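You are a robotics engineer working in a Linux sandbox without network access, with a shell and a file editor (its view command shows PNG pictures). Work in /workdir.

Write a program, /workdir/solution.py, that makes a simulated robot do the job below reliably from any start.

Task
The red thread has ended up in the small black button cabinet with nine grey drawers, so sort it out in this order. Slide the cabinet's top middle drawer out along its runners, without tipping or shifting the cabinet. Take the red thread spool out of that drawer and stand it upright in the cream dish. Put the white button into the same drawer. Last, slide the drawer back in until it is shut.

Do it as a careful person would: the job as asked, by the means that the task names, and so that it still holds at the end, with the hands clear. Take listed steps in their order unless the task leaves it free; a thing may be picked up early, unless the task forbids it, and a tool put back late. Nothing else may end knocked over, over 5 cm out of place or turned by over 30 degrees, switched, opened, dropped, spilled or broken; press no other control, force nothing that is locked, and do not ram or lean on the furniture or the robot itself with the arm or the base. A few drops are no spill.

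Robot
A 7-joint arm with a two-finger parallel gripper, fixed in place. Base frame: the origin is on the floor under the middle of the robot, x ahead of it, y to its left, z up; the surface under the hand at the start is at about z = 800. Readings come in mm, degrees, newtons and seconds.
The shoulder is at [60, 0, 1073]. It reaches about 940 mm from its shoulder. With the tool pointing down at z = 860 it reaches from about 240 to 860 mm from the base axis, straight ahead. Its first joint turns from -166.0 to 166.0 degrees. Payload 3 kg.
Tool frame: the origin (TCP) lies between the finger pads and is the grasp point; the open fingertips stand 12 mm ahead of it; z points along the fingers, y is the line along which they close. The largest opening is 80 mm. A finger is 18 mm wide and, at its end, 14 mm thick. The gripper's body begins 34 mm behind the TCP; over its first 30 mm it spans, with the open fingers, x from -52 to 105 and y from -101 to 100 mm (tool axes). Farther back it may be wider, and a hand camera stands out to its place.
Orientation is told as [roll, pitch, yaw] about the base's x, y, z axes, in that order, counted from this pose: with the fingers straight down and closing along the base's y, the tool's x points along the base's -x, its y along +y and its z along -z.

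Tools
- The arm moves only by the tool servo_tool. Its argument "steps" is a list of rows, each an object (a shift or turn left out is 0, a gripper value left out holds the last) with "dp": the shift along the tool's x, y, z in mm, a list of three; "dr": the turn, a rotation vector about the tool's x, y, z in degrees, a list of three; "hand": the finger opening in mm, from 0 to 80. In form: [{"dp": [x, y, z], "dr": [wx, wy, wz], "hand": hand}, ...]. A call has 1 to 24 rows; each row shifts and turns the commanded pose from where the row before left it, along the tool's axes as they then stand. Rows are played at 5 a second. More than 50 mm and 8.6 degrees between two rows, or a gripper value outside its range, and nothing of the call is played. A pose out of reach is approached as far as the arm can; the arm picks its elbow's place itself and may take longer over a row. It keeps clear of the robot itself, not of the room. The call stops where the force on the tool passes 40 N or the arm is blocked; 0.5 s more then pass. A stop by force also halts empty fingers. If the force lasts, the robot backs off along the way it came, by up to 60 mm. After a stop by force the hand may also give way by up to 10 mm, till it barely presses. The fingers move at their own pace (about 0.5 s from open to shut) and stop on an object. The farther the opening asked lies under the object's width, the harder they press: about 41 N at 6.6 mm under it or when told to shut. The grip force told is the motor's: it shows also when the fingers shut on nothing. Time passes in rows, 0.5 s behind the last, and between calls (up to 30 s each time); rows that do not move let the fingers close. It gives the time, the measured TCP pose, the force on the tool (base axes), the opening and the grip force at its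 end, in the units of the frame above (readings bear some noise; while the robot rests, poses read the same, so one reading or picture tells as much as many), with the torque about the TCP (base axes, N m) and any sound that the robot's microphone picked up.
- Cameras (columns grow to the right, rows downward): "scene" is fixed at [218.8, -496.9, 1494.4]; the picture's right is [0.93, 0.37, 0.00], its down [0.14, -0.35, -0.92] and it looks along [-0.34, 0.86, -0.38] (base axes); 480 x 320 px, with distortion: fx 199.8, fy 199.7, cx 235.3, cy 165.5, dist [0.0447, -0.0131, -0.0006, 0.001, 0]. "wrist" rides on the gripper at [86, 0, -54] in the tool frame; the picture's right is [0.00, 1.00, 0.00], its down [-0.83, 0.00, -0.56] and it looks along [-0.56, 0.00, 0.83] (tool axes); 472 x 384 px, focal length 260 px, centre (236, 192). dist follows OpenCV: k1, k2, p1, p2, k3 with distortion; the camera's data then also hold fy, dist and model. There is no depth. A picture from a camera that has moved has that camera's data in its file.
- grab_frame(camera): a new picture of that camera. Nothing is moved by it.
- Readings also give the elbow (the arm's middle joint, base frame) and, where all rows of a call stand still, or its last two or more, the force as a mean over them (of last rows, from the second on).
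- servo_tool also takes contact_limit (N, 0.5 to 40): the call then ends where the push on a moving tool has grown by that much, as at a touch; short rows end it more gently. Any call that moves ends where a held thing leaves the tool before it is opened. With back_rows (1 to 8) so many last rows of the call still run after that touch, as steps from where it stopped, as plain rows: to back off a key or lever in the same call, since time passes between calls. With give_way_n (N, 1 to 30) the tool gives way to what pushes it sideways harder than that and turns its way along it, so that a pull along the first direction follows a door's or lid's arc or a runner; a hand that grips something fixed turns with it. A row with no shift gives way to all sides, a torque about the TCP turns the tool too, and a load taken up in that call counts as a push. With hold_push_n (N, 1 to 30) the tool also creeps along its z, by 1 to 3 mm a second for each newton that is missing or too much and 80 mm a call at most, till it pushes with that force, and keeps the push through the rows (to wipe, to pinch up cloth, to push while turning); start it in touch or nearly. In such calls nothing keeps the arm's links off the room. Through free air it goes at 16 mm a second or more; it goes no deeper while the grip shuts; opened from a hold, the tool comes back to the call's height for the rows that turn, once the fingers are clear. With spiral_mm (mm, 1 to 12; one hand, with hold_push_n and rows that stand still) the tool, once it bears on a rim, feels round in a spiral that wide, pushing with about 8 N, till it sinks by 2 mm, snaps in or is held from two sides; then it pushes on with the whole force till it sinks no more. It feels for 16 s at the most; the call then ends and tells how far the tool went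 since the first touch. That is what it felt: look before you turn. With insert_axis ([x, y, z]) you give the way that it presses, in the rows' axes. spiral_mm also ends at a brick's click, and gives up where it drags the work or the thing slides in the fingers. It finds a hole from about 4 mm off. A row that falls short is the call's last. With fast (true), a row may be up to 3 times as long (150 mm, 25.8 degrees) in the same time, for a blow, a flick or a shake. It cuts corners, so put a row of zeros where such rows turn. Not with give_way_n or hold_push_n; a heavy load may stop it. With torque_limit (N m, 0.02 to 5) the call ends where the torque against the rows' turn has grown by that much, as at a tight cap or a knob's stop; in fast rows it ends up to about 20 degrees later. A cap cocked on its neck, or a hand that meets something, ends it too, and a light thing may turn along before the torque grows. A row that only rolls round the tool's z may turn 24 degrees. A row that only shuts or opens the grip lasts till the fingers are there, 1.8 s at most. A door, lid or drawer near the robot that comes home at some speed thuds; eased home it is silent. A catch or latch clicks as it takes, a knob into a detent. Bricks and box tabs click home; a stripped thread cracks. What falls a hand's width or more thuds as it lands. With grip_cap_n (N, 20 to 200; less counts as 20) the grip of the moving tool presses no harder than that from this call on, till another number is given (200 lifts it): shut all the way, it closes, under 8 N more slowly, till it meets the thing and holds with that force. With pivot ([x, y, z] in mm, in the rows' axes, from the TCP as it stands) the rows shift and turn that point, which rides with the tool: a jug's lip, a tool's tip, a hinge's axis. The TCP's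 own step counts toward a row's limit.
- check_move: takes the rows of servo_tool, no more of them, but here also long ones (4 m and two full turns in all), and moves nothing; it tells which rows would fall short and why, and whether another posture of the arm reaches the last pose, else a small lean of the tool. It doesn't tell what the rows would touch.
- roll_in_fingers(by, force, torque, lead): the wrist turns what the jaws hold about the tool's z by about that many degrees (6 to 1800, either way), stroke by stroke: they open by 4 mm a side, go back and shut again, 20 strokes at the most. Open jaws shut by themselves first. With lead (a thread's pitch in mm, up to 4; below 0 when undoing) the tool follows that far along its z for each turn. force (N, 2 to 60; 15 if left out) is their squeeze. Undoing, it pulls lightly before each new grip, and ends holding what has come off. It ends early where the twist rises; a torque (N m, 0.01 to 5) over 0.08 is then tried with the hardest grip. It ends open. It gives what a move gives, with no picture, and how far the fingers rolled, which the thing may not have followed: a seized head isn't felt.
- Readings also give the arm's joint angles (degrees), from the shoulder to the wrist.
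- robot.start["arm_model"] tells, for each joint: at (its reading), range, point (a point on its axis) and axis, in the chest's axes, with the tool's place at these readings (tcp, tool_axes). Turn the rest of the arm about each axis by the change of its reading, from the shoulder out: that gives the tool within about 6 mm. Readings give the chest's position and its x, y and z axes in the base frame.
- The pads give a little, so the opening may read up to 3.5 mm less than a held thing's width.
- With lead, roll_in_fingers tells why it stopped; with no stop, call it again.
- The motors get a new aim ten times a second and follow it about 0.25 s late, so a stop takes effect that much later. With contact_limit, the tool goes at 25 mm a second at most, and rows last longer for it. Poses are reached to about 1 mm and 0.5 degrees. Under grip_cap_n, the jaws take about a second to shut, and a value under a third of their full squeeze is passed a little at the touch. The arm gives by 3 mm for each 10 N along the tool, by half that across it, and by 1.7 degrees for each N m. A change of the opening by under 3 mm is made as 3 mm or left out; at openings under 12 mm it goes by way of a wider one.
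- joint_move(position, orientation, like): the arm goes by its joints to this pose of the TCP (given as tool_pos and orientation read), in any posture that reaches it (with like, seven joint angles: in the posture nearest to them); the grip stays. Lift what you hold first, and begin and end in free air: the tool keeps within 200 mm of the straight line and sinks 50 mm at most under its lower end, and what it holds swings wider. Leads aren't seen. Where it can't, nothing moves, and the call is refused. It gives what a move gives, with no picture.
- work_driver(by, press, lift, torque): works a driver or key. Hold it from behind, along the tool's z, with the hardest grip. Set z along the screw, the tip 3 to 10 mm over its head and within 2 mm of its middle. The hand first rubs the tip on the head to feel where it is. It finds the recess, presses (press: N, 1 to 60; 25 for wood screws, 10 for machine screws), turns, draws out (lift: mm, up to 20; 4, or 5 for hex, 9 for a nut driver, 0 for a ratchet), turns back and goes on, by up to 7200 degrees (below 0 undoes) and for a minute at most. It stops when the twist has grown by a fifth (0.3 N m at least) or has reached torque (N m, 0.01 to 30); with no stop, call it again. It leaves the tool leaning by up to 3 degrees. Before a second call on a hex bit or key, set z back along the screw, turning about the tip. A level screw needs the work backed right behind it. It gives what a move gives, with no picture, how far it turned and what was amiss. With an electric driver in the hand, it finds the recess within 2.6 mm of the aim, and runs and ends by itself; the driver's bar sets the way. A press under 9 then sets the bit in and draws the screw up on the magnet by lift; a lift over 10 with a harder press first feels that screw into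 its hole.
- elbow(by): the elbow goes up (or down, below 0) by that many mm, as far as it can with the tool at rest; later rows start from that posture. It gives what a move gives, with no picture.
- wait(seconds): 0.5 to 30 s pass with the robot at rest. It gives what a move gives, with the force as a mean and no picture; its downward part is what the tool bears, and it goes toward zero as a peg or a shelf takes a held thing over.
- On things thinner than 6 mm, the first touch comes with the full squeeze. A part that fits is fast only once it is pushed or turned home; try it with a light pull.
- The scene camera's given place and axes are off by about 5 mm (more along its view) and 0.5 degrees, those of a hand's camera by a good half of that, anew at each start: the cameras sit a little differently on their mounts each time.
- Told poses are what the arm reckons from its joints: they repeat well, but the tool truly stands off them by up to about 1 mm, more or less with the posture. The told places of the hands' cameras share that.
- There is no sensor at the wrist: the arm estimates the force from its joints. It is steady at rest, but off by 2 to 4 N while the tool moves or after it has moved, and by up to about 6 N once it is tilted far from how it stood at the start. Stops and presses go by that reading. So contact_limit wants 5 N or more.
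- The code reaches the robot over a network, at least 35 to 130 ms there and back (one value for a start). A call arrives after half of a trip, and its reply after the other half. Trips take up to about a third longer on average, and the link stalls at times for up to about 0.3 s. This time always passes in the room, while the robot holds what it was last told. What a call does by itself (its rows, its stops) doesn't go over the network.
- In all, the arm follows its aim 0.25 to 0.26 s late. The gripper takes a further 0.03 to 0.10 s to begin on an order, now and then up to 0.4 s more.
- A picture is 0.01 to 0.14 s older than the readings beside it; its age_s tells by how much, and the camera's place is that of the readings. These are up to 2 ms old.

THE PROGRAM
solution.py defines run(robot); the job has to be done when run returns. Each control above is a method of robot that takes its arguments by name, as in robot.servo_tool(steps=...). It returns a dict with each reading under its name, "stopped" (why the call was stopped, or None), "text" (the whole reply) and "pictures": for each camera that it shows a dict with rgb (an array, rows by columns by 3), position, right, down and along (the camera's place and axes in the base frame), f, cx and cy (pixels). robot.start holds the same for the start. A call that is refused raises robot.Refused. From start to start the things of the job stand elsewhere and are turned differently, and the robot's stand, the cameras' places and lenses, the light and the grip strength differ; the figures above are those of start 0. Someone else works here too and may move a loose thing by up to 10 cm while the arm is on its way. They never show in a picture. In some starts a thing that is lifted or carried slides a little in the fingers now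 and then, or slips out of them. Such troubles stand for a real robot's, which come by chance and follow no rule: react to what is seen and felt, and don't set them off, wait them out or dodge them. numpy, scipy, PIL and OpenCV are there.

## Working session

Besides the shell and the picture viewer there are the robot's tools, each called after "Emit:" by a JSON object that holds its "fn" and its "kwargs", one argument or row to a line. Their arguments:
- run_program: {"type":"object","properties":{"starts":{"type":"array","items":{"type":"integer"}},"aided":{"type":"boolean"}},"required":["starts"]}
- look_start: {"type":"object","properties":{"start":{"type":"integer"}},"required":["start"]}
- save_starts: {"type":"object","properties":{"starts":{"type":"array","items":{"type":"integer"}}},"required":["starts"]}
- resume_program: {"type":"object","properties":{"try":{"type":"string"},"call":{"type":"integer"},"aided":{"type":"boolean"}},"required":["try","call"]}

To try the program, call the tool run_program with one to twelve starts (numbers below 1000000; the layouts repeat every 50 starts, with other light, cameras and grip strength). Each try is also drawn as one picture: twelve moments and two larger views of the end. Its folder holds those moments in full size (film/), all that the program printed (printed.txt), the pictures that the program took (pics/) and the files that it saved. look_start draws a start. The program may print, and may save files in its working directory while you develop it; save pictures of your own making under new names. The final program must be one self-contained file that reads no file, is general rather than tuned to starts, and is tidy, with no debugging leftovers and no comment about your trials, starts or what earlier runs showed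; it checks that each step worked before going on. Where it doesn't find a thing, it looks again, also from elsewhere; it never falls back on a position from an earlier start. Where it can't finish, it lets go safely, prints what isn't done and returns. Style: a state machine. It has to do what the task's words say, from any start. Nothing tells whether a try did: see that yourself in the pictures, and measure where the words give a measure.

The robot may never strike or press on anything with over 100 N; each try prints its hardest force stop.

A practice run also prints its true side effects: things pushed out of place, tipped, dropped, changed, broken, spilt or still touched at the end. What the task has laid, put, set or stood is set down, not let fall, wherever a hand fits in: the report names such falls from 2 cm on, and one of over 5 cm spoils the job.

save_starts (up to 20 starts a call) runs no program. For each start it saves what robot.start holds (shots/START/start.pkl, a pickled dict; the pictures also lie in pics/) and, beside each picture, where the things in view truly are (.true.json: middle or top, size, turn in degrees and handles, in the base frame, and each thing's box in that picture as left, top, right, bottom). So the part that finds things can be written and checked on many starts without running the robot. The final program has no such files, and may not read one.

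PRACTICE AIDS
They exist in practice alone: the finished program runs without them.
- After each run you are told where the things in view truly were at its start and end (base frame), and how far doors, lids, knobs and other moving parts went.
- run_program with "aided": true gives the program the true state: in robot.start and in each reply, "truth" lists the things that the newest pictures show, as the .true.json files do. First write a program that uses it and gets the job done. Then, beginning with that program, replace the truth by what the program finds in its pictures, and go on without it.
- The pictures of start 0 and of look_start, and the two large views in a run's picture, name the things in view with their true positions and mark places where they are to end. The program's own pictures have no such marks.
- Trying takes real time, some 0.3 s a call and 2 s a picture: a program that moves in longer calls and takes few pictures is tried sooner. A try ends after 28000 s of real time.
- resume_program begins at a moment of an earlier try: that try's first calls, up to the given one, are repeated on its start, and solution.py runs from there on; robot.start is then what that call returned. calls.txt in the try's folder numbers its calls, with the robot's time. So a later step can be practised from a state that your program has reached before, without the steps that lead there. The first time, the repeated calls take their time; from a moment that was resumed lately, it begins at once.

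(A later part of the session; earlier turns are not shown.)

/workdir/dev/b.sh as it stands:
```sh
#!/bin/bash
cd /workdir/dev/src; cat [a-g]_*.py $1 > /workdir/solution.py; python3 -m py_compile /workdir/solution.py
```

```bash
cd /workdir; cat dev/src/e_plan.py; sed -n 41,175p dev/src/c_things.py
```

```text
# ---------------------------------------------------------------- planning

def skin(low, high, spacing=5.0):
    """Points all over the surface of a box."""
    points = grid(*[np.linspace(a, b, int(np.ceil((b - a) / spacing)) + 1) for a, b in zip(low, high)])
    return points[np.any((points == low) | (points == high), 1)]


HAND = np.vstack([skin((-20, -102, -105), (20, 102, -34)), skin((-30, -102, -160), (30, -30, -45)),
                  skin((-52, -16, -80), (-30, 16, -41)),
                  skin((-23, -13, -23), (0, 13, 0)) @ turn("y", -34).T + (96, 0, -48),
                  skin((0, -6, -6), (68, 6, 6)) @ turn("y", -17).T + (20, 0, -92)])
WRIST, WRIST_RADIUS = np.outer(np.arange(-130, -250, -12), EZ), 46.0
PAD = skin((-9, 0, -5), (9, 14.5, 12))
SHANK = np.vstack([skin((-10, 8, -15), (10, 21.5, -5)), skin((-10.5, 8, -34), (10.5, 26, -15))])
HEADINGS = np.union1d(np.arange(-45, 31, 5), np.arange(-135, 136, 15))
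DISH_WALL = np.linspace((DISH_FLAT + 3, DISH_FLOOR), (DISH_RADIUS - 1, DISH_HEIGHT), 8) - (0, DISH_FLOOR)
DISH_OUTLINE = np.vstack([disc_edge(DISH_RADIUS + 2)[:, 0] + (DISH_HEIGHT - DISH_FLOOR) * EZ,
                          disc_edge(DISH_FLAT + 5)[:, 0] - DISH_FLOOR * EZ])


def spool_outline(spool):
    """Points on the rims of the spool's flanges."""
    side = unit(np.cross(spool.axis, min(np.eye(3), key=lambda axis: abs(axis @ spool.axis))))
    rim = disc_edge(SPOOL_RADIUS, 16)[:, 0] @ np.array([side, np.cross(spool.axis, side), spool.axis])
    return np.vstack([spool.centre + end * SPOOL_HEIGHT / 2 * spool.axis + rim for end in (-1, 1)])


@dataclass
class Scene:
    """What is known of the things: boxes are in the cabinet's axes, all else is in the base frame."""
    cabinet: Cabinet
    drawer: float = 0.0
    dish: np.ndarray = None
    button: np.ndarray = None
    spool: Spool = None
    outline: np.ndarray = None
    spots: np.ndarray = field(default_factory=lambda: np.zeros((0, 4)))
    baskets: list = field(default_factory=list)

    def furniture(self):
        """Boxes round the cabinet, the drawer, its handle and the baskets."""
        handle = ROWS[2] + HANDLE_RISE
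        return [((-CABINET_HALF, 0, 0), (CABINET_HALF, CABINET_DEPTH, CABINET_HEIGHT)),
                drawer_box(self.drawer),
                ((-HANDLE_HALF, -self.drawer - HANDLE_OUT, handle - 5), (HANDLE_HALF, -self.drawer, handle + 5)),
                *self.baskets]

    def boxes(self):
        """All that the hand keeps clear of, but for the dish."""
        width = COLUMNS[2] + HANDLE_HALF
        boxes = [((-999, -999, -99), (999, 999, 0)), ((-999, CABINET_DEPTH + 30, 0), (999, 999, 999))]
        boxes += [((-width, -HANDLE_OUT, row + HANDLE_RISE - 5), (width, 0, row + HANDLE_RISE + 5)) for row in ROWS]
        if self.spool is not None:
            outline = self.cabinet.local(spool_outline(self.spool))
            boxes.append((outline.min(0), outline.max(0)))
        if self.button is not None:
            half = vec(BUTTON_RADIUS, BUTTON_RADIUS, BUTTON_HEIGHT / 2)
            boxes.append((self.cabinet.local(self.button) - half, self.cabinet.local(self.button) + half))
        return np.array(boxes + self.furniture(), np.float32)

    def is_over_top(self, point):
        return cv2.pointPolygonTest(self.outline, tuple(point[:2]), True) > -3


class Planner:
    """Finds poses and ways on which the arm, the hand and its load keep clear of the scene."""

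    def __init__(self, arm, scene, opening, load=NOTHING):
        def both(finger):
            return [(finger + opening / 2 * EY) * (1, side, 1) for side in (-1, 1)]

        self.arm, self.scene, self.boxes = arm, scene, scene.boxes()
        self.hand, self.tips = np.vstack([HAND] + both(SHANK)), np.vstack([load] + both(PAD))

    def gap(self, points, radii=0.0):
        """The least gap between the scene and balls round these points."""
        local = self.scene.cabinet.local(points).T.astype(np.float32, order="C")
        outside = np.maximum(np.maximum(self.boxes[:, 0, :, None] - local, local - self.boxes[:, 1, :, None]), 0)
        squares = np.sum(outside ** 2, 1).min(0)
        if self.scene.dish is not None:
            x, y, z = (points - self.scene.dish).T
            to_wall = (np.hypot(x, y) - DISH_WALL[:, :1]) ** 2 + (z - DISH_WALL[:, 1:]) ** 2
            squares = np.minimum(squares, to_wall.min(0))
        return np.min(np.sqrt(squares) - radii)

    def room(self, pose, landing=False):
        """The hand's gap at a pose. In a landing the pads and the load are meant to touch and are left out."""
        hand = self.hand if landing else np.vstack([self.hand, self.tips])
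        return min(self.gap(pose.point + hand @ pose.tool.T), self.gap(pose.point + WRIST @ pose.tool.T, WRIST_RADIUS))

    def is_clear(self, way, least, landing=False):
        poses = [pose for start, end in zip(way, way[1:]) for pose in between(start, end, 15, 4)]
        return all(self.room(pose, landing) >= least(pose.point) for pose in poses[::4] + poses[2::4] + poses[1::2])

    def can_follow(self, way, mind_forearm=True):
        """Whether the arm gets along the way from its present posture without jerks, its forearm clear."""
        joints, linkage = self.arm.joints, self.arm.linkage
        least = min(FOREARM_GAP, self.gap(*linkage.forearm(joints)) - 3)
        for start, end in zip(way, way[1:]):
            for pose in between(start, end, 20, 5):
                before, joints = joints, linkage.step(joints, pose)
                if joints is None or np.abs(joints - before).max() > 30:
                    return False
                if mind_forearm and self.gap(*linkage.forearm(joints)) < least:
                    return False
        return self.gap(*linkage.forearm(joints)) >= least

    def clear_ways(self, goal, need, climb=np.inf):
        """Those of some plain ways to the goal on which the hand keeps this gap, the shortest first."""
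        start, cabinet = self.arm.pose, self.scene.cabinet
        ends = [(pose.point, self.room(pose) - 1) for pose in (start, goal)]

        def least(point):
            return min(need, *(room + 0.1 * np.linalg.norm(point - end) for end, room in ends))

        def ways_out(pose):
            if cabinet.local(pose.point)[2] > CABINET_HEIGHT:
                return [[pose]]
            outs = [backed(pose, 90)] + [Pose(pose.point - by * cabinet.axes[:, 1], pose.tool) for by in (60, 130)]
            return [[pose]] + [[pose, out] for out in outs if self.is_clear([pose, out], least)]

        def raised(pose):
            height = min(max(start.point[2], goal.point[2]) + climb, cabinet.foot[2] + FREE_HEIGHT)
            return Pose(vec(*pose.point[:2], max(height, pose.point[2])), aim(bearing(pose.tool[:, 1]) - 90, 0))

        ways = [leave + middle + arrive[::-1] for leave, arrive in itertools.product(ways_out(start), ways_out(goal))
                for middle in ([], [raised(leave[-1])], [raised(arrive[-1])], [raised(leave[-1]), raised(arrive[-1])])]
        ways.sort(key=lambda way: sum(40 + np.linalg.norm(a.point - b.point) for a, b in zip(way, way[1:])))
        return (way[1:] for way in ways if self.is_clear(way, least))

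    def way_to(self, goal, need, then=(), climb=np.inf):
        """The shortest clear way that the arm can follow and from whose end it can go on; or None."""
        ways = self.clear_ways(goal, need + 2, climb)
        return next((way for way in ways if self.can_follow([self.arm.pose, *way, *then])), None)

    def best_way(self, goal):
        return next(filter(None, (self.way_to(goal, need) for need in NEEDS)), None)

    def may_land(self, pose, need):
        """A quick test of whether the hand has room at a pose and on its way in, and the arm can take it there."""
        above = Pose(pose.point + 250 * EZ, pose.tool)
        ways = ([self.arm.pose, *via, pose] for via in ([], [above], [backed(pose, 150)]))
        return (self.room(pose, landing=True) >= need
                and self.is_clear([pose, backed(pose, STAND_OFF)], lambda _: need, landing=True)
                and any(self.can_follow(way, mind_forearm=False) for way in ways))

    def landing(self, poses, needs=NEEDS):
        """The first of these poses that has room and can be reached, and the way to its stand-off; or None."""
        low_down = self.scene.cabinet.local(self.arm.pose.point)[2] < CABINET_HEIGHT
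        for need, climb in itertools.product(needs, (40, np.inf) if low_down else (np.inf,)):
            for pose in itertools.islice((pose for pose in poses if self.may_land(pose, need)), 12):
                way = self.way_to(backed(pose, STAND_OFF), need, [pose], climb)
                if way:
                    return pose, way
        return None

    def poses(self, holds, places):
        """Poses that bring a hold's point to a place, at any heading; early holds and places come first."""
        rated = []
        for (rank, hold), (order, place) in itertools.product(enumerate(holds), enumerate(places)):
            outward = bearing(place - self.arm.linkage.points[0])
            for heading in self.scene.cabinet.facing + HEADINGS:
                tool, askew = aim(heading, hold.tilt), abs((heading - outward + 180) % 360 - 180)
                rated.append((12 * rank + 4 * order + askew / 3, Pose(place - tool @ hold.point, tool)))
        return [pose for _, pose in sorted(rated, key=lambda pair: pair[0])]



    def outline(values):
        return placed(disc_edge(radius * values[2]), (*values[:2], around[2]))

    for _ in range(4):
        best = np.unravel_index(np.argmax(rating), rating.shape)
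        if rating[best] < faintest:
            break
        (x, y, size), share, count = fit_edges(view, outline, (*points[best][:2], 1.0), (band, band, 0.05),
                                               (5, 3, 2.5), weakest=0.06)
        if share > 0.6 and count >= 18 and abs(size - 1) < 0.12:
            return vec(x, y, around[2])
        rating[np.linalg.norm(points - points[best], axis=2) < radius] = -1
    return None


def spool_parts(origin, rays, spool):
    """Which of these rays meet the spool's thread first, and which one of its flanges."""
    height, climb = (origin - spool.centre) @ spool.axis, rays @ spool.axis + 1e-9
    offset, flat = origin - spool.centre - height * spool.axis, rays - np.outer(climb, spool.axis)
    a, b = np.sum(flat ** 2, 1), flat @ offset

    def distance(radius, low, high):
        square = b ** 2 - a * (offset @ offset - radius ** 2)
        root, ends = np.sqrt(np.maximum(square, 0)), ((low - height) / climb, (high - height) / climb)
        near, far = np.maximum((-b - root) / a, np.minimum(*ends)), np.minimum((root - b) / a, np.maximum(*ends))
        return np.where((square > 0) & (near < far), near, np.inf)

    end, neck = SPOOL_HEIGHT / 2, SPOOL_HEIGHT / 2 - FLANGE
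    thread = distance(THREAD_RADIUS, -neck, neck)
    flange = np.minimum(distance(SPOOL_RADIUS, neck, end), distance(SPOOL_RADIUS, -end, -neck))
    return thread < flange, flange < thread


def redness(view):
    """How much redder than its surroundings each pixel is, from -1 (not) to 1 (clearly)."""
    rgb = cv2.GaussianBlur(view.rgb, (0, 0), 0.7) + 6
    ratio = np.log(rgb[..., 0] / rgb[..., 1:].max(2))
    around = cv2.medianBlur((np.clip(ratio, 0, 0.45) * 255).astype(np.uint8), 71) / np.float32(255)
    return np.clip((ratio - around - 0.38) / 0.15, -1, 1)


class SpoolPatch:
    """The part of a picture round a point, to hold spool poses against."""

    def __init__(self, view, red, point):
        size = 36 * view.focal / ((point - view.position) @ view.axes[2])
        span = np.linspace(-size, size, 70)
        pixels = (view.project(point) + grid(span, span))[None]
        self.origin, self.rays = view.position, view.ray(pixels[0])
        self.free, self.colours = view.read(view.free, pixels)[0] > 0, view.read(view.rgb, pixels)[0]
        self.red = np.maximum(view.read(red, pixels)[0], np.where(self.free, -1, 0))

    def fit(self, model, guesses):
        def misfit(values):
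            return -self.red[spool_parts(self.origin, self.rays, model(values))[0]].sum()

        start = np.asarray(min(guesses, key=misfit), float)
        simplex = start + np.vstack([0 * start, 2 * np.eye(len(start))])
        return model(minimize(misfit, start, method="Nelder-Mead",
                              options={"initial_simplex": simplex, "xatol": 0.15, "fatol": 2}).x)

    def agreement(self, spool):
        """The overlap of the red with the spool's thread, from 0 to 1; 0 where its flanges aren't pale."""
        thread, flange = spool_parts(self.origin, self.rays, spool)
        both, flange = thread & (self.red > 0), flange & self.free
        if both.sum() < 20 or not flange.any():
            return 0.0
        if np.quantile(self.colours[flange].min(1), 0.6) < 0.65 * np.median(self.colours[both, 0]):
            return 0.0
        return both.sum() / np.sum((thread & self.free) | (self.red > 0))


def find_flange(view, around, reach):
    """A spool that stands near this middle, by its upper flange: a pale disc with a dark hole. Or None."""
    rise = (SPOOL_HEIGHT / 2 - 2.5) * EZ
    flange = find_disc(view, around + rise, reach, SPOOL_RADIUS, 3, 0.15)
    if flange is None:
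        return None
    top = flange - rise + UPRIGHT
    hole, ring = (view.read(view.grey, view.project(p)) for p in (level_map(top, 3, 1), top + disc_edge(9)[None, :, 0]))
    return Spool(flange - rise, EZ) if hole.min() < 0.75 * np.median(ring) else None


def find_spools(view, floor):
    """What may be the spool, standing or lying on this floor, the likeliest first."""
    red, rated = redness(view), [(0.85, find_flange(view, floor.middle + UPRIGHT, floor.reach))]
    count, _, stats, middles = cv2.connectedComponentsWithStats((red > 0).astype(np.uint8))
    for blob in range(1, count):
        x, y, z = spot = view.at_height(middles[blob], floor.middle[2] + SPOOL_RADIUS)
        area = stats[blob, cv2.CC_STAT_AREA] * ((spot - view.position) @ view.axes[2] / view.focal) ** 2
        if not 30 < area < 1600 or np.linalg.norm((spot - floor.middle)[:2]) > floor.reach:
            continue
        patch, offsets = SpoolPatch(view, red, spot), (0, -4, 4, -8, 8)
        lying = patch.fit(lambda v: Spool(vec(v[0], v[1], z), turn("z", 5 * v[2])[:, 0]),
                          grid((x,), (y,), range(0, 36, 3)))
        standing = patch.fit(lambda v: Spool(vec(*v, floor.middle[2]) + UPRIGHT, EZ),
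                             vec(x, y) + grid(offsets, offsets))
        rated += [(patch.agreement(spool), spool) for spool in (lying, standing)]
        standing = find_flange(view, standing.centre, 12)
        if standing is not None:
            rated.append((patch.agreement(standing) + 0.45, standing))
    return [spool for rating, spool in sorted(rated, key=lambda pair: -pair[0]) if spool and rating > 0.55]


def map_surface(view, cabinet):
    """The outline of the top in front of the cabinet, its bare spots, each with its room, and boxes round baskets."""
    cell = 2.5
    points = level_map(cabinet.world((0, -150, 0)), 350, cell, cabinet.axes)
    local = cabinet.local(points)
    body = cabinet.world(grid((-CABINET_HALF, CABINET_HALF), (0, CABINET_DEPTH), (0, CABINET_HEIGHT)))
    seen = view.without(body).shows(points)
    colours = cv2.GaussianBlur(view.read(view.rgb, view.project(points)), (0, 0), 1.2)
    red, green, blue = np.log(colours + 6).transpose(2, 0, 1)
    before = seen & (np.abs(local[..., 0]) < CABINET_HALF) & (local[..., 1] > -220)
    warmth, yellow, light = (part - np.median(part[before]) for part in (red - green, green - blue, green))
    bare = seen & (np.abs(warmth) < 0.13) & (np.abs(yellow) < 0.12) & (np.abs(light) < 0.6)
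    bare = cv2.medianBlur(bare.astype(np.uint8), 5)
    room = cv2.distanceTransform(bare, cv2.DIST_L2, 5) * cell
    spots = np.concatenate([points, room[..., None]], 2)[::8, ::8].reshape(-1, 4)
    _, patches = cv2.connectedComponents((room > 2 * cell).astype(np.uint8))
    top = np.argmax(np.bincount(patches[before & (patches > 0)], minlength=1))
    outline = cv2.convexHull(points[patches == top][:, :2].astype(np.float32))

    wicker = (seen & (yellow > 0.17) & (light < 0.3)).astype(np.uint8)
    wicker = cv2.morphologyEx(wicker, cv2.MORPH_CLOSE, np.ones((7, 7)))
    count, labels = cv2.connectedComponents(cv2.morphologyEx(wicker, cv2.MORPH_OPEN, np.ones((9, 9))))
    baskets = []
    for foot in (local[labels == k] for k in range(1, count)):
        if len(foot) * cell ** 2 > 5000:
            baskets.append((foot.min(0) - BASKET_FLARE, foot.max(0) + vec(BASKET_FLARE, BASKET_FLARE, BASKET_HEIGHT)))
    return outline, spots[spots[:, 3] > 20], baskets
```

```bash
cd /workdir; dev/b.sh; wc -l solution.py; tail -5 solution.py; grep -n "open(\|pickle\|truth\|dbg\|SABOT\|start [0-9]" solution.py; awk 'length>120' solution.py | wc -l; python3 -m pyflakes solution.py 2>&1 | head; cp solution.py dev/final_1.py
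```

```text
1310 solution.py
        print("Not done, or not seen to be done: " + ", ".join(step for step, done in steps if not done) + ".")


def run(robot):
    Job(robot).run()
0
python3.13: No module named pyflakes
```

Emit:
{"fn": "run_program", "kwargs": {
  "starts": [153,154,155,156,157,158,159,160,161,162,163,164]
}}

```text
start 153: the program ran to its end; ended at 122 s after 87 calls; force stops 0; side effects: none; picture: runs/027_start153/film.png
truly, at the start (base frame, mm): top centre drawer of the button cabinet middle [280.0, 718.0, 987.0], slid to 0.0 (shut 0.0, open 115.0); button dish top [276.0, 419.0, 806.0], turned -10.0 degrees
truly, at the end (base frame, mm): top centre drawer of the button cabinet middle [280.0, 722.0, 987.0], slid to 0.0 (shut 0.0, open 115.0); thread spool middle [275.0, 420.0, 828.0], turned -116.0 degrees; button dish top [276.0, 419.0, 806.0], turned -10.0 degrees; top right drawer of the button cabinet middle [379.0, 721.0, 987.0], slid to 0.0 (shut 0.0, open 115.0); top left drawer of the button cabinet middle [181.0, 724.0, 987.0], slid to 0.0 (shut 0.0, open 115.0); button middle [281.0, 753.0, 968.0], turned -92.0 degrees; button dish middle [276.0, 419.0, 813.0], turned -10.0 degrees; middle centre drawer of the button cabinet middle [280.0, 722.0, 908.0], slid to 0.0 (shut 0.0, open 115.0); button cabinet middle [280.0, 729.0, 920.0], turned -91.0 degrees; middle right drawer of the button cabinet middle [379.0, 721.0, 908.0], slid to 0.0 (shut 0.0, open 115.0); middle left drawer of the button cabinet middle [181.0, 724.0, 908.0], slid to 0.0 (shut 0.0, open 115.0); bottom centre drawer of the button cabinet middle [280.0, 722.0, 830.0], slid to 0.0 (shut 0.0, open 115.0); button middle [500.0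, 420.0, 802.0], turned -90.0 degrees; bottom right drawer of the button cabinet middle [379.0, 721.0, 830.0], slid to 0.0 (shut 0.0, open 115.0); bottom left drawer of the button cabinet middle [181.0, 724.0, 830.0], slid to 0.0 (shut 0.0, open 115.0)
truly, parts that move: top centre drawer of the button cabinet slides from 0 (shut) to 115 (open) mm: 0 at the start, 0 to 109 on the way, 0 at the end; top left drawer of the button cabinet slides from 0 (shut) to 115 (open) mm: 0 at the start, 0 to 0 on the way, 0 at the end; top right drawer of the button cabinet slides from 0 (shut) to 115 (open) mm: 0 at the start, 0 to 0 on the way, 0 at the end; middle centre drawer of the button cabinet slides from 0 (shut) to 115 (open) mm: 0 at the start, 0 to 0 on the way, 0 at the end; middle left drawer of the button cabinet slides from 0 (shut) to 115 (open) mm: 0 at the start, 0 to 0 on the way, 0 at the end; middle right drawer of the button cabinet slides from 0 (shut) to 115 (open) mm: 0 at the start, 0 to 0 on the way, 0 at the end; bottom centre drawer of the button cabinet slides from 0 (shut) to 115 (open) mm: 0 at the start, 0 to 0 on the way, 0 at the end; bottom left drawer of the button cabinet slides from 0 (shut) to 115 (open) mm: 0 at the start, 0 to 0 on the way, 0 at the end
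Done: the spool stands in the dish, the white button is in the drawer, and the drawer is shut.

start 154: the program ran to its end; ended at 157 s after 104 calls; force stops 0; side effects: none; picture: runs/027_start154/film.png
truly, at the start (base frame, mm): top centre drawer of the button cabinet middle [230.0, 668.0, 987.0], slid to 0.0 (shut 0.0, open 115.0); button dish top [307.0, 475.0, 806.0], turned 75.0 degrees; button middle [130.0, 325.0, 802.0], turned 94.0 degrees; top left drawer of the button cabinet middle [131.0, 668.0, 987.0], slid to 0.0 (shut 0.0, open 115.0)
truly, at the end (base frame, mm): top centre drawer of the button cabinet middle [230.0, 671.0, 987.0], slid to 0.0 (shut 0.0, open 115.0); thread spool middle [307.0, 462.0, 828.0], turned -150.0 degrees; button dish top [307.0, 475.0, 806.0], turned 75.0 degrees; top right drawer of the button cabinet middle [328.0, 670.0, 987.0], slid to 0.0 (shut 0.0, open 115.0); top left drawer of the button cabinet middle [131.0, 671.0, 987.0], slid to 0.0 (shut 0.0, open 115.0); middle centre drawer of the button cabinet middle [230.0, 671.0, 908.0], slid to 0.0 (shut 0.0, open 115.0); button dish middle [307.0, 475.0, 813.0], turned 75.0 degrees; button cabinet middle [230.0, 677.0, 920.0], turned -90.0 degrees; middle right drawer of the button cabinet middle [328.0, 670.0, 908.0], slid to 0.0 (shut 0.0, open 115.0); middle left drawer of the button cabinet middle [131.0, 671.0, 908.0], slid to 0.0 (shut 0.0, open 115.0); bottom centre drawer of the button cabinet middle [230.0, 671.0, 830.0], slid to 0.0 (shut 0.0, open 115.0); button middle [450.0, 370.0, 802.0], turned -90.0 degrees; bottom right drawer of the button cabinet middle [328.0, 670.0, 830.0], slid to 0.0 (shut 0.0, open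 115.0); bottom left drawer of the button cabinet middle [131.0, 671.0, 830.0], slid to 0.0 (shut 0.0, open 115.0)
truly, parts that move: top centre drawer of the button cabinet slides from 0 (shut) to 115 (open) mm: 0 at the start, 0 to 112 on the way, 0 at the end; top left drawer of the button cabinet slides from 0 (shut) to 115 (open) mm: 0 at the start, 0 to 0 on the way, 0 at the end; top right drawer of the button cabinet slides from 0 (shut) to 115 (open) mm: 0 at the start, 0 to 0 on the way, 0 at the end; middle centre drawer of the button cabinet slides from 0 (shut) to 115 (open) mm: 0 at the start, 0 to 0 on the way, 0 at the end; middle right drawer of the button cabinet slides from 0 (shut) to 115 (open) mm: 0 at the start, 0 to 0 on the way, 0 at the end; middle left drawer of the button cabinet slides from 0 (shut) to 115 (open) mm: 0 at the start, 0 to 0 on the way, 0 at the end; bottom centre drawer of the button cabinet slides from 0 (shut) to 115 (open) mm: 0 at the start, 0 to 0 on the way, 0 at the end; bottom right drawer of the button cabinet slides from 0 (shut) to 115 (open) mm: 0 at the start, 0 to 0 on the way, 0 at the end
Done: the spool stands in the dish, the white button is in the drawer, and the drawer is shut.

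start 155: the program ran to its end; ended at 168 s after 113 calls; force stops 0; side effects: none; picture: runs/027_start155/film.png
truly, at the start (base frame, mm): top centre drawer of the button cabinet middle [230.0, 768.0, 987.0], slid to 0.0 (shut 0.0, open 115.0); button dish top [287.0, 609.0, 806.0], turned -166.0 degrees; button middle [243.0, 450.0, 802.0], turned 129.0 degrees; top left drawer of the button cabinet middle [131.0, 768.0, 987.0], slid to 0.0 (shut 0.0, open 115.0); top right drawer of the button cabinet middle [329.0, 768.0, 987.0], slid to 0.0 (shut 0.0, open 115.0)
truly, at the end (base frame, mm): top centre drawer of the button cabinet middle [222.0, 780.0, 987.0], slid to 0.5 (shut 0.0, open 115.0); thread spool middle [286.0, 599.0, 828.0], turned -88.0 degrees; button dish top [287.0, 609.0, 806.0], turned -166.0 degrees; top right drawer of the button cabinet middle [320.0, 774.0, 987.0], slid to 0.6 (shut 0.0, open 115.0); top left drawer of the button cabinet middle [123.0, 786.0, 987.0], slid to 0.5 (shut 0.0, open 115.0); middle centre drawer of the button cabinet middle [222.0, 780.0, 908.0], slid to 0.0 (shut 0.0, open 115.0); button cabinet middle [222.0, 787.0, 920.0], turned -94.0 degrees; button dish middle [287.0, 609.0, 813.0], turned -166.0 degrees; middle right drawer of the button cabinet middle [320.0, 774.0, 908.0], slid to 0.0 (shut 0.0, open 115.0); middle left drawer of the button cabinet middle [123.0, 787.0, 908.0], slid to 0.0 (shut 0.0, open 115.0); bottom centre drawer of the button cabinet middle [222.0, 780.0, 830.0], slid to 0.0 (shut 0.0, open 115.0); bottom right drawer of the button cabinet middle [320.0, 774.0, 830.0], slid to 0.0 (shut 0.0, open 115.0); bottom left drawer of the button cabinet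 middle [123.0, 787.0, 830.0], slid to 0.0 (shut 0.0, open 115.0); button middle [450.0, 470.0, 802.0], turned -90.0 degrees
truly, parts that move: top centre drawer of the button cabinet slides from 0 (shut) to 115 (open) mm: 0 at the start, 0 to 110.9 on the way, 0.5 at the end; top left drawer of the button cabinet slides from 0 (shut) to 115 (open) mm: 0 at the start, 0 to 0.5 on the way, 0.5 at the end; top right drawer of the button cabinet slides from 0 (shut) to 115 (open) mm: 0 at the start, 0 to 0.6 on the way, 0.6 at the end; middle centre drawer of the button cabinet slides from 0 (shut) to 115 (open) mm: 0 at the start, 0 to 0 on the way, 0 at the end; middle right drawer of the button cabinet slides from 0 (shut) to 115 (open) mm: 0 at the start, 0 to 0 on the way, 0 at the end; middle left drawer of the button cabinet slides from 0 (shut) to 115 (open) mm: 0 at the start, 0 to 0 on the way, 0 at the end; bottom centre drawer of the button cabinet slides from 0 (shut) to 115 (open) mm: 0 at the start, 0 to 0 on the way, 0 at the end; bottom right drawer of the button cabinet slides from 0 (shut) to 115 (open) mm: 0 at the start, 0 to 0 on the way, 0 at the end
Done: the spool stands in the dish, the white button is in the drawer, and the drawer is shut.

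start 156: the program ran to its end; ended at 155 s after 113 calls; force stops 0; side effects: none; picture: runs/027_start156/film.png
truly, at the start (base frame, mm): top centre drawer of the button cabinet middle [280.0, 718.0, 987.0], slid to 0.0 (shut 0.0, open 115.0); button dish top [320.0, 510.0, 806.0], turned 34.0 degrees; button middle [160.0, 549.0, 802.0], turned -3.0 degrees
truly, at the end (base frame, mm): top centre drawer of the button cabinet middle [282.0, 720.0, 987.0], slid to 0.0 (shut 0.0, open 115.0); thread spool middle [322.0, 509.0, 828.0], turned -118.0 degrees; button dish top [320.0, 510.0, 806.0], turned 33.0 degrees; top left drawer of the button cabinet middle [183.0, 719.0, 987.0], slid to 0.0 (shut 0.0, open 115.0); top right drawer of the button cabinet middle [381.0, 721.0, 987.0], slid to 0.0 (shut 0.0, open 115.0); button middle [281.0, 752.0, 968.0], turned -89.0 degrees; button dish middle [320.0, 510.0, 813.0], turned 33.0 degrees; middle centre drawer of the button cabinet middle [282.0, 720.0, 908.0], slid to 0.0 (shut 0.0, open 115.0); button cabinet middle [282.0, 726.0, 920.0], turned -89.0 degrees; middle left drawer of the button cabinet middle [183.0, 719.0, 908.0], slid to 0.0 (shut 0.0, open 115.0); middle right drawer of the button cabinet middle [381.0, 721.0, 908.0], slid to 0.0 (shut 0.0, open 115.0); button middle [500.0, 420.0, 802.0], turned -90.0 degrees; bottom centre drawer of the button cabinet middle [282.0, 720.0, 830.0], slid to 0.0 (shut 0.0, open 115.0); bottom left drawer of the button cabinet middle [183.0, 719.0, 830.0], slid to 0.0 (shut 0.0, open 115.0); bottom right drawer of the button cabinet middle [381.0, 721.0, 830.0], slid to 0.0 (shut 0.0, open 115.0)
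truly, parts that move: top centre drawer of the button cabinet slides from 0 (shut) to 115 (open) mm: 0 at the start, 0 to 109.5 on the way, 0 at the end; top right drawer of the button cabinet slides from 0 (shut) to 115 (open) mm: 0 at the start, 0 to 0 on the way, 0 at the end; top left drawer of the button cabinet slides from 0 (shut) to 115 (open) mm: 0 at the start, 0 to 0 on the way, 0 at the end; middle centre drawer of the button cabinet slides from 0 (shut) to 115 (open) mm: 0 at the start, 0 to 0 on the way, 0 at the end; middle right drawer of the button cabinet slides from 0 (shut) to 115 (open) mm: 0 at the start, 0 to 0 on the way, 0 at the end; middle left drawer of the button cabinet slides from 0 (shut) to 115 (open) mm: 0 at the start, 0 to 0 on the way, 0 at the end; bottom centre drawer of the button cabinet slides from 0 (shut) to 115 (open) mm: 0 at the start, 0 to 0 on the way, 0 at the end; bottom right drawer of the button cabinet slides from 0 (shut) to 115 (open) mm: 0 at the start, 0 to 0 on the way, 0 at the end
Done: the spool stands in the dish, the white button is in the drawer, and the drawer is shut.

start 157: the program ran to its end; ended at 160 s after 115 calls; force stops 0; side effects: none; picture: runs/027_start157/film.png
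truly, at the start (base frame, mm): top centre drawer of the button cabinet middle [280.0, 718.0, 987.0], slid to 0.0 (shut 0.0, open 115.0); button dish top [369.0, 550.0, 806.0], turned -54.0 degrees
truly, at the end (base frame, mm): top centre drawer of the button cabinet middle [280.0, 721.0, 987.0], slid to 0.0 (shut 0.0, open 115.0); thread spool middle [360.0, 556.0, 828.0], turned -97.0 degrees; button dish top [369.0, 550.0, 806.0], turned -54.0 degrees; top left drawer of the button cabinet middle [181.0, 722.0, 987.0], slid to 0.0 (shut 0.0, open 115.0); top right drawer of the button cabinet middle [379.0, 720.0, 987.0], slid to 0.0 (shut 0.0, open 115.0); middle centre drawer of the button cabinet middle [280.0, 721.0, 908.0], slid to 0.0 (shut 0.0, open 115.0); button cabinet middle [280.0, 728.0, 920.0], turned -91.0 degrees; button dish middle [369.0, 550.0, 813.0], turned -54.0 degrees; middle left drawer of the button cabinet middle [181.0, 722.0, 908.0], slid to 0.0 (shut 0.0, open 115.0); middle right drawer of the button cabinet middle [379.0, 720.0, 908.0], slid to 0.0 (shut 0.0, open 115.0); bottom centre drawer of the button cabinet middle [280.0, 721.0, 830.0], slid to 0.0 (shut 0.0, open 115.0); button middle [500.0, 420.0, 802.0], turned -90.0 degrees; bottom left drawer of the button cabinet middle [181.0, 722.0, 830.0], slid to 0.0 (shut 0.0, open 115.0); bottom right drawer of the button cabinet middle [379.0, 720.0, 830.0], slid to 0.0 (shut 0.0, open 115.0)
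truly, parts that move: top centre drawer of the button cabinet slides from 0 (shut) to 115 (open) mm: 0 at the start, 0 to 109.8 on the way, 0 at the end; top right drawer of the button cabinet slides from 0 (shut) to 115 (open) mm: 0 at the start, 0 to 0 on the way, 0 at the end; top left drawer of the button cabinet slides from 0 (shut) to 115 (open) mm: 0 at the start, 0 to 0 on the way, 0 at the end; middle centre drawer of the button cabinet slides from 0 (shut) to 115 (open) mm: 0 at the start, 0 to 0 on the way, 0 at the end; middle right drawer of the button cabinet slides from 0 (shut) to 115 (open) mm: 0 at the start, 0 to 0 on the way, 0 at the end; middle left drawer of the button cabinet slides from 0 (shut) to 115 (open) mm: 0 at the start, 0 to 0 on the way, 0 at the end; bottom centre drawer of the button cabinet slides from 0 (shut) to 115 (open) mm: 0 at the start, 0 to 0 on the way, 0 at the end; bottom right drawer of the button cabinet slides from 0 (shut) to 115 (open) mm: 0 at the start, 0 to 0 on the way, 0 at the end
Done: the spool stands in the dish, the white button is in the drawer, and the drawer is shut.

start 158: the program ran to its end; ended at 146 s after 103 calls; force stops 0; side effects: none; picture: runs/027_start158/film.png
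truly, at the start (base frame, mm): top centre drawer of the button cabinet middle [330.0, 718.0, 987.0], slid to 0.0 (shut 0.0, open 115.0); button dish top [325.0, 549.0, 806.0], turned -105.0 degrees; button middle [267.0, 396.0, 802.0], turned 49.0 degrees
truly, at the end (base frame, mm): top centre drawer of the button cabinet middle [331.0, 721.0, 987.0], slid to 0.2 (shut 0.0, open 115.0); thread spool middle [326.0, 547.0, 828.0], turned -135.0 degrees; button dish top [325.0, 549.0, 806.0], turned -105.0 degrees; top left drawer of the button cabinet middle [232.0, 720.0, 987.0], slid to 0.0 (shut 0.0, open 115.0); top right drawer of the button cabinet middle [429.0, 721.0, 987.0], slid to 0.0 (shut 0.0, open 115.0); button middle [330.0, 750.0, 968.0], turned -90.0 degrees; button dish middle [325.0, 549.0, 813.0], turned -105.0 degrees; middle centre drawer of the button cabinet middle [331.0, 721.0, 908.0], slid to 0.0 (shut 0.0, open 115.0); button cabinet middle [331.0, 728.0, 920.0], turned -90.0 degrees; middle left drawer of the button cabinet middle [232.0, 720.0, 908.0], slid to 0.0 (shut 0.0, open 115.0); middle right drawer of the button cabinet middle [429.0, 721.0, 908.0], slid to 0.0 (shut 0.0, open 115.0); bottom centre drawer of the button cabinet middle [331.0, 721.0, 830.0], slid to 0.0 (shut 0.0, open 115.0); button middle [550.0, 420.0, 802.0], turned -90.0 degrees; bottom left drawer of the button cabinet middle [232.0, 720.0, 830.0], slid to 0.0 (shut 0.0, open 115.0); bottom right drawer of the button cabinet middle [429.0, 721.0, 830.0], slid to 0.0 (shut 0.0, open 115.0)
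truly, parts that move: top centre drawer of the button cabinet slides from 0 (shut) to 115 (open) mm: 0 at the start, 0 to 111.7 on the way, 0.2 at the end; top right drawer of the button cabinet slides from 0 (shut) to 115 (open) mm: 0 at the start, 0 to 0 on the way, 0 at the end; top left drawer of the button cabinet slides from 0 (shut) to 115 (open) mm: 0 at the start, 0 to 0 on the way, 0 at the end; middle centre drawer of the button cabinet slides from 0 (shut) to 115 (open) mm: 0 at the start, 0 to 0 on the way, 0 at the end; middle right drawer of the button cabinet slides from 0 (shut) to 115 (open) mm: 0 at the start, 0 to 0 on the way, 0 at the end; middle left drawer of the button cabinet slides from 0 (shut) to 115 (open) mm: 0 at the start, 0 to 0 on the way, 0 at the end; bottom centre drawer of the button cabinet slides from 0 (shut) to 115 (open) mm: 0 at the start, 0 to 0 on the way, 0 at the end; bottom right drawer of the button cabinet slides from 0 (shut) to 115 (open) mm: 0 at the start, 0 to 0 on the way, 0 at the end
Done: the spool stands in the dish, the white button is in the drawer, and the drawer is shut.

start 159: the program ran to its end; ended at 135 s after 103 calls; force stops 0; side effects: none; picture: runs/027_start159/film.png
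truly, at the start (base frame, mm): top centre drawer of the button cabinet middle [280.0, 718.0, 987.0], slid to 0.0 (shut 0.0, open 115.0); button dish top [284.0, 535.0, 806.0], turned 91.0 degrees
truly, at the end (base frame, mm): top centre drawer of the button cabinet middle [280.0, 719.0, 987.0], slid to 0.2 (shut 0.0, open 115.0); thread spool middle [288.0, 531.0, 828.0], turned -115.0 degrees; button dish top [284.0, 535.0, 806.0], turned 91.0 degrees; top right drawer of the button cabinet middle [379.0, 719.0, 987.0], slid to 0.0 (shut 0.0, open 115.0); top left drawer of the button cabinet middle [181.0, 719.0, 987.0], slid to 0.0 (shut 0.0, open 115.0); button dish middle [284.0, 535.0, 813.0], turned 91.0 degrees; middle centre drawer of the button cabinet middle [280.0, 719.0, 908.0], slid to 0.0 (shut 0.0, open 115.0); button cabinet middle [280.0, 726.0, 920.0], turned -90.0 degrees; middle right drawer of the button cabinet middle [379.0, 719.0, 908.0], slid to 0.0 (shut 0.0, open 115.0); middle left drawer of the button cabinet middle [181.0, 719.0, 908.0], slid to 0.0 (shut 0.0, open 115.0); bottom centre drawer of the button cabinet middle [280.0, 719.0, 830.0], slid to 0.0 (shut 0.0, open 115.0); button middle [500.0, 420.0, 802.0], turned -90.0 degrees; bottom right drawer of the button cabinet middle [379.0, 719.0, 830.0], slid to 0.0 (shut 0.0, open 115.0); bottom left drawer of the button cabinet middle [181.0, 719.0, 830.0], slid to 0.0 (shut 0.0, open 115.0)
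truly, parts that move: top centre drawer of the button cabinet slides from 0 (shut) to 115 (open) mm: 0 at the start, 0 to 109.2 on the way, 0.2 at the end; top left drawer of the button cabinet slides from 0 (shut) to 115 (open) mm: 0 at the start, 0 to 0 on the way, 0 at the end; top right drawer of the button cabinet slides from 0 (shut) to 115 (open) mm: 0 at the start, 0 to 0 on the way, 0 at the end; middle centre drawer of the button cabinet slides from 0 (shut) to 115 (open) mm: 0 at the start, 0 to 0 on the way, 0 at the end; middle left drawer of the button cabinet slides from 0 (shut) to 115 (open) mm: 0 at the start, 0 to 0 on the way, 0 at the end; middle right drawer of the button cabinet slides from 0 (shut) to 115 (open) mm: 0 at the start, 0 to 0 on the way, 0 at the end; bottom centre drawer of the button cabinet slides from 0 (shut) to 115 (open) mm: 0 at the start, 0 to 0 on the way, 0 at the end; bottom left drawer of the button cabinet slides from 0 (shut) to 115 (open) mm: 0 at the start, 0 to 0 on the way, 0 at the end
Done: the spool stands in the dish, the white button is in the drawer, and the drawer is shut.

start 160: the program ran to its end; ended at 129 s after 85 calls; force stops 0; side effects: none; picture: runs/027_start160/film.png
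truly, at the start (base frame, mm): top centre drawer of the button cabinet middle [230.0, 718.0, 987.0], slid to 0.0 (shut 0.0, open 115.0); button dish top [322.0, 475.0, 806.0], turned -87.0 degrees; button middle [199.0, 488.0, 802.0], turned 56.0 degrees; top centre drawer of the button cabinet top [230.0, 702.0, 965.0], turned -90.0 degrees; top left drawer of the button cabinet middle [131.0, 718.0, 987.0], slid to 0.0 (shut 0.0, open 115.0)
truly, at the end (base frame, mm): top centre drawer of the button cabinet middle [228.0, 720.0, 987.0], slid to 0.1 (shut 0.0, open 115.0); thread spool middle [320.0, 474.0, 828.0], turned -175.0 degrees; button dish top [322.0, 475.0, 806.0], turned -87.0 degrees; top left drawer of the button cabinet middle [129.0, 721.0, 987.0], slid to 0.0 (shut 0.0, open 115.0); top right drawer of the button cabinet middle [327.0, 718.0, 987.0], slid to 0.0 (shut 0.0, open 115.0); middle centre drawer of the button cabinet middle [228.0, 720.0, 908.0], slid to 0.0 (shut 0.0, open 115.0); button dish middle [322.0, 475.0, 813.0], turned -87.0 degrees; button cabinet middle [228.0, 726.0, 920.0], turned -91.0 degrees; middle left drawer of the button cabinet middle [129.0, 721.0, 908.0], slid to 0.0 (shut 0.0, open 115.0); middle right drawer of the button cabinet middle [327.0, 718.0, 908.0], slid to 0.0 (shut 0.0, open 115.0); bottom centre drawer of the button cabinet middle [228.0, 720.0, 830.0], slid to 0.0 (shut 0.0, open 115.0); button middle [450.0, 420.0, 802.0], turned -90.0 degrees; bottom left drawer of the button cabinet middle [129.0, 721.0, 830.0], slid to 0.0 (shut 0.0, open 115.0); bottom right drawer of the button cabinet middle [327.0, 718.0, 830.0], slid to 0.0 (shut 0.0, open 115.0)
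truly, parts that move: top centre drawer of the button cabinet slides from 0 (shut) to 115 (open) mm: 0 at the start, 0 to 110.4 on the way, 0.1 at the end; top left drawer of the button cabinet slides from 0 (shut) to 115 (open) mm: 0 at the start, 0 to 0 on the way, 0 at the end; top right drawer of the button cabinet slides from 0 (shut) to 115 (open) mm: 0 at the start, 0 to 0 on the way, 0 at the end; middle centre drawer of the button cabinet slides from 0 (shut) to 115 (open) mm: 0 at the start, 0 to 0 on the way, 0 at the end; middle right drawer of the button cabinet slides from 0 (shut) to 115 (open) mm: 0 at the start, 0 to 0 on the way, 0 at the end; middle left drawer of the button cabinet slides from 0 (shut) to 115 (open) mm: 0 at the start, 0 to 0 on the way, 0 at the end; bottom centre drawer of the button cabinet slides from 0 (shut) to 115 (open) mm: 0 at the start, 0 to 0 on the way, 0 at the end; bottom right drawer of the button cabinet slides from 0 (shut) to 115 (open) mm: 0 at the start, 0 to 0 on the way, 0 at the end
Done: the spool stands in the dish, the white button is in the drawer, and the drawer is shut.

start 161: the program ran to its end; ended at 98 s after 84 calls; force stops 0; side effects: none; picture: runs/027_start161/film.png
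truly, at the start (base frame, mm): top centre drawer of the button cabinet middle [280.0, 668.0, 987.0], slid to 0.0 (shut 0.0, open 115.0); button dish top [200.0, 472.0, 806.0], turned -106.0 degrees; button middle [159.0, 562.0, 802.0], turned 98.0 degrees; top left drawer of the button cabinet middle [181.0, 668.0, 987.0], slid to 0.0 (shut 0.0, open 115.0)
truly, at the end (base frame, mm): top centre drawer of the button cabinet middle [280.0, 668.0, 987.0], slid to 0.0 (shut 0.0, open 115.0); thread spool middle [280.0, 645.0, 988.0], turned -90.0 degrees; button dish top [196.0, 496.0, 806.0], turned -89.0 degrees; top right drawer of the button cabinet middle [379.0, 668.0, 987.0], slid to 0.0 (shut 0.0, open 115.0); top left drawer of the button cabinet middle [181.0, 668.0, 987.0], slid to 0.0 (shut 0.0, open 115.0); middle centre drawer of the button cabinet middle [280.0, 668.0, 908.0], slid to 0.0 (shut 0.0, open 115.0); button cabinet middle [280.0, 675.0, 920.0], turned -90.0 degrees; button dish middle [196.0, 496.0, 813.0], turned -89.0 degrees; middle right drawer of the button cabinet middle [379.0, 668.0, 908.0], slid to 0.0 (shut 0.0, open 115.0); middle left drawer of the button cabinet middle [181.0, 668.0, 908.0], slid to 0.0 (shut 0.0, open 115.0); bottom centre drawer of the button cabinet middle [280.0, 668.0, 830.0], slid to 0.0 (shut 0.0, open 115.0); button middle [500.0, 370.0, 802.0], turned -90.0 degrees; bottom right drawer of the button cabinet middle [379.0, 668.0, 830.0], slid to 0.0 (shut 0.0, open 115.0); bottom left drawer of the button cabinet middle [181.0, 668.0, 830.0], slid to 0.0 (shut 0.0, open 115.0)
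truly, parts that move: top centre drawer of the button cabinet slides from 0 (shut) to 115 (open) mm: 0 at the start, 0 to 0 on the way, 0 at the end; top left drawer of the button cabinet slides from 0 (shut) to 115 (open) mm: 0 at the start, 0 to 0 on the way, 0 at the end; top right drawer of the button cabinet slides from 0 (shut) to 115 (open) mm: 0 at the start, 0 to 0 on the way, 0 at the end; middle centre drawer of the button cabinet slides from 0 (shut) to 115 (open) mm: 0 at the start, 0 to 0 on the way, 0 at the end; middle right drawer of the button cabinet slides from 0 (shut) to 115 (open) mm: 0 at the start, 0 to 0 on the way, 0 at the end; middle left drawer of the button cabinet slides from 0 (shut) to 115 (open) mm: 0 at the start, 0 to 0 on the way, 0 at the end; bottom centre drawer of the button cabinet slides from 0 (shut) to 115 (open) mm: 0 at the start, 0 to 0 on the way, 0 at the end; bottom right drawer of the button cabinet slides from 0 (shut) to 115 (open) mm: 0 at the start, 0 to 0 on the way, 0 at the end
Stopping, as the button was not found.
Not done, or not seen to be done: standing the spool in the dish, putting the white button into the drawer.

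start 162: the program ran to its end; ended at 115 s after 83 calls; force stops 0; side effects: none; picture: runs/027_start162/film.png
truly, at the start (base frame, mm): top centre drawer of the button cabinet middle [330.0, 768.0, 987.0], slid to 0.0 (shut 0.0, open 115.0); button dish top [438.0, 463.0, 806.0], turned -8.0 degrees; button middle [279.0, 499.0, 802.0], turned 128.0 degrees
truly, at the end (base frame, mm): top centre drawer of the button cabinet middle [330.0, 768.0, 987.0], slid to 0.0 (shut 0.0, open 115.0); thread spool middle [439.0, 463.0, 828.0], turned -127.0 degrees; button dish top [438.0, 463.0, 806.0], turned -8.0 degrees; top left drawer of the button cabinet middle [231.0, 769.0, 987.0], slid to 0.0 (shut 0.0, open 115.0); top right drawer of the button cabinet middle [429.0, 768.0, 987.0], slid to 0.0 (shut 0.0, open 115.0); button middle [330.0, 801.0, 968.0], turned -90.0 degrees; middle centre drawer of the button cabinet middle [330.0, 768.0, 908.0], slid to 0.0 (shut 0.0, open 115.0); button dish middle [438.0, 463.0, 813.0], turned -8.0 degrees; button cabinet middle [330.0, 775.0, 920.0], turned -90.0 degrees; middle left drawer of the button cabinet middle [231.0, 769.0, 908.0], slid to 0.0 (shut 0.0, open 115.0); middle right drawer of the button cabinet middle [429.0, 768.0, 908.0], slid to 0.0 (shut 0.0, open 115.0); bottom centre drawer of the button cabinet middle [330.0, 768.0, 830.0], slid to 0.0 (shut 0.0, open 115.0); button middle [550.0, 470.0, 802.0], turned -90.0 degrees; bottom left drawer of the button cabinet middle [231.0, 769.0, 830.0], slid to 0.0 (shut 0.0, open 115.0); bottom right drawer of the button cabinet middle [429.0, 768.0, 830.0], slid to 0.0 (shut 0.0, open 115.0)
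truly, parts that move: top centre drawer of the button cabinet slides from 0 (shut) to 115 (open) mm: 0 at the start, 0 to 109.1 on the way, 0 at the end; top left drawer of the button cabinet slides from 0 (shut) to 115 (open) mm: 0 at the start, 0 to 0 on the way, 0 at the end; top right drawer of the button cabinet slides from 0 (shut) to 115 (open) mm: 0 at the start, 0 to 0 on the way, 0 at the end; middle centre drawer of the button cabinet slides from 0 (shut) to 115 (open) mm: 0 at the start, 0 to 0 on the way, 0 at the end; middle left drawer of the button cabinet slides from 0 (shut) to 115 (open) mm: 0 at the start, 0 to 0 on the way, 0 at the end; middle right drawer of the button cabinet slides from 0 (shut) to 115 (open) mm: 0 at the start, 0 to 0 on the way, 0 at the end; bottom centre drawer of the button cabinet slides from 0 (shut) to 115 (open) mm: 0 at the start, 0 to 0 on the way, 0 at the end; bottom left drawer of the button cabinet slides from 0 (shut) to 115 (open) mm: 0 at the start, 0 to 0 on the way, 0 at the end
Done: the spool stands in the dish, the white button is in the drawer, and the drawer is shut.

start 163: the program ran to its end; ended at 135 s after 103 calls; force stops 0; side effects: none; picture: runs/027_start163/film.png
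truly, at the start (base frame, mm): top centre drawer of the button cabinet middle [280.0, 768.0, 987.0], slid to 0.0 (shut 0.0, open 115.0); button dish top [188.0, 613.0, 806.0], turned 76.0 degrees; button middle [233.0, 441.0, 802.0], turned -132.0 degrees
truly, at the end (base frame, mm): top centre drawer of the button cabinet middle [280.0, 768.0, 987.0], slid to 0.0 (shut 0.0, open 115.0); thread spool middle [187.0, 612.0, 828.0], turned -126.0 degrees; button dish top [188.0, 613.0, 806.0], turned 76.0 degrees; top right drawer of the button cabinet middle [378.0, 768.0, 987.0], slid to 0.0 (shut 0.0, open 115.0); top left drawer of the button cabinet middle [181.0, 769.0, 987.0], slid to 0.0 (shut 0.0, open 115.0); button middle [280.0, 799.0, 968.0], turned -91.0 degrees; middle centre drawer of the button cabinet middle [280.0, 768.0, 908.0], slid to 0.0 (shut 0.0, open 115.0); button cabinet middle [280.0, 775.0, 920.0], turned -90.0 degrees; middle right drawer of the button cabinet middle [378.0, 768.0, 908.0], slid to 0.0 (shut 0.0, open 115.0); middle left drawer of the button cabinet middle [181.0, 769.0, 908.0], slid to 0.0 (shut 0.0, open 115.0); button dish middle [188.0, 613.0, 813.0], turned 76.0 degrees; bottom centre drawer of the button cabinet middle [280.0, 768.0, 830.0], slid to 0.0 (shut 0.0, open 115.0); button middle [500.0, 470.0, 802.0], turned -90.0 degrees; bottom right drawer of the button cabinet middle [378.0, 768.0, 830.0], slid to 0.0 (shut 0.0, open 115.0); bottom left drawer of the button cabinet middle [181.0, 769.0, 830.0], slid to 0.0 (shut 0.0, open 115.0)
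truly, parts that move: top centre drawer of the button cabinet slides from 0 (shut) to 115 (open) mm: 0 at the start, 0 to 110.6 on the way, 0 at the end; top left drawer of the button cabinet slides from 0 (shut) to 115 (open) mm: 0 at the start, 0 to 0 on the way, 0 at the end; top right drawer of the button cabinet slides from 0 (shut) to 115 (open) mm: 0 at the start, 0 to 0 on the way, 0 at the end; middle centre drawer of the button cabinet slides from 0 (shut) to 115 (open) mm: 0 at the start, 0 to 0 on the way, 0 at the end; middle left drawer of the button cabinet slides from 0 (shut) to 115 (open) mm: 0 at the start, 0 to 0 on the way, 0 at the end; middle right drawer of the button cabinet slides from 0 (shut) to 115 (open) mm: 0 at the start, 0 to 0 on the way, 0 at the end; bottom centre drawer of the button cabinet slides from 0 (shut) to 115 (open) mm: 0 at the start, 0 to 0 on the way, 0 at the end; bottom left drawer of the button cabinet slides from 0 (shut) to 115 (open) mm: 0 at the start, 0 to 0 on the way, 0 at the end
Done: the spool stands in the dish, the white button is in the drawer, and the drawer is shut.

start 164: the program ran to its end; ended at 130 s after 86 calls; force stops 0; side effects: none; picture: runs/027_start164/film.png
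truly, at the start (base frame, mm): top centre drawer of the button cabinet middle [230.0, 718.0, 987.0], slid to 0.0 (shut 0.0, open 115.0); button dish top [310.0, 483.0, 806.0], turned -95.0 degrees; button middle [228.0, 494.0, 802.0], turned 74.0 degrees
truly, at the end (base frame, mm): top centre drawer of the button cabinet middle [230.0, 719.0, 987.0], slid to 0.1 (shut 0.0, open 115.0); thread spool middle [311.0, 482.0, 828.0], turned 180.0 degrees; button dish top [310.0, 483.0, 806.0], turned -95.0 degrees; top right drawer of the button cabinet middle [328.0, 719.0, 987.0], slid to 0.0 (shut 0.0, open 115.0); top left drawer of the button cabinet middle [131.0, 720.0, 987.0], slid to 0.0 (shut 0.0, open 115.0); button middle [230.0, 750.0, 968.0], turned -91.0 degrees; button dish middle [310.0, 483.0, 813.0], turned -95.0 degrees; middle centre drawer of the button cabinet middle [230.0, 719.0, 908.0], slid to 0.0 (shut 0.0, open 115.0); button cabinet middle [230.0, 726.0, 920.0], turned -90.0 degrees; middle right drawer of the button cabinet middle [328.0, 719.0, 908.0], slid to 0.0 (shut 0.0, open 115.0); middle left drawer of the button cabinet middle [131.0, 720.0, 908.0], slid to 0.0 (shut 0.0, open 115.0); bottom centre drawer of the button cabinet middle [230.0, 719.0, 830.0], slid to 0.0 (shut 0.0, open 115.0); button middle [450.0, 420.0, 802.0], turned -90.0 degrees; bottom right drawer of the button cabinet middle [328.0, 719.0, 830.0], slid to 0.0 (shut 0.0, open 115.0); bottom left drawer of the button cabinet middle [131.0, 720.0, 830.0], slid to 0.0 (shut 0.0, open 115.0)
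truly, parts that move: top centre drawer of the button cabinet slides from 0 (shut) to 115 (open) mm: 0 at the start, 0 to 110.6 on the way, 0.1 at the end; top left drawer of the button cabinet slides from 0 (shut) to 115 (open) mm: 0 at the start, 0 to 0 on the way, 0 at the end; top right drawer of the button cabinet slides from 0 (shut) to 115 (open) mm: 0 at the start, 0 to 0 on the way, 0 at the end; middle centre drawer of the button cabinet slides from 0 (shut) to 115 (open) mm: 0 at the start, 0 to 0 on the way, 0 at the end; middle left drawer of the button cabinet slides from 0 (shut) to 115 (open) mm: 0 at the start, 0 to 0 on the way, 0 at the end; middle right drawer of the button cabinet slides from 0 (shut) to 115 (open) mm: 0 at the start, 0 to 0 on the way, 0 at the end; bottom centre drawer of the button cabinet slides from 0 (shut) to 115 (open) mm: 0 at the start, 0 to 0 on the way, 0 at the end; bottom left drawer of the button cabinet slides from 0 (shut) to 115 (open) mm: 0 at the start, 0 to 0 on the way, 0 at the end
Done: the spool stands in the dish, the white button is in the drawer, and the drawer is shut.
```

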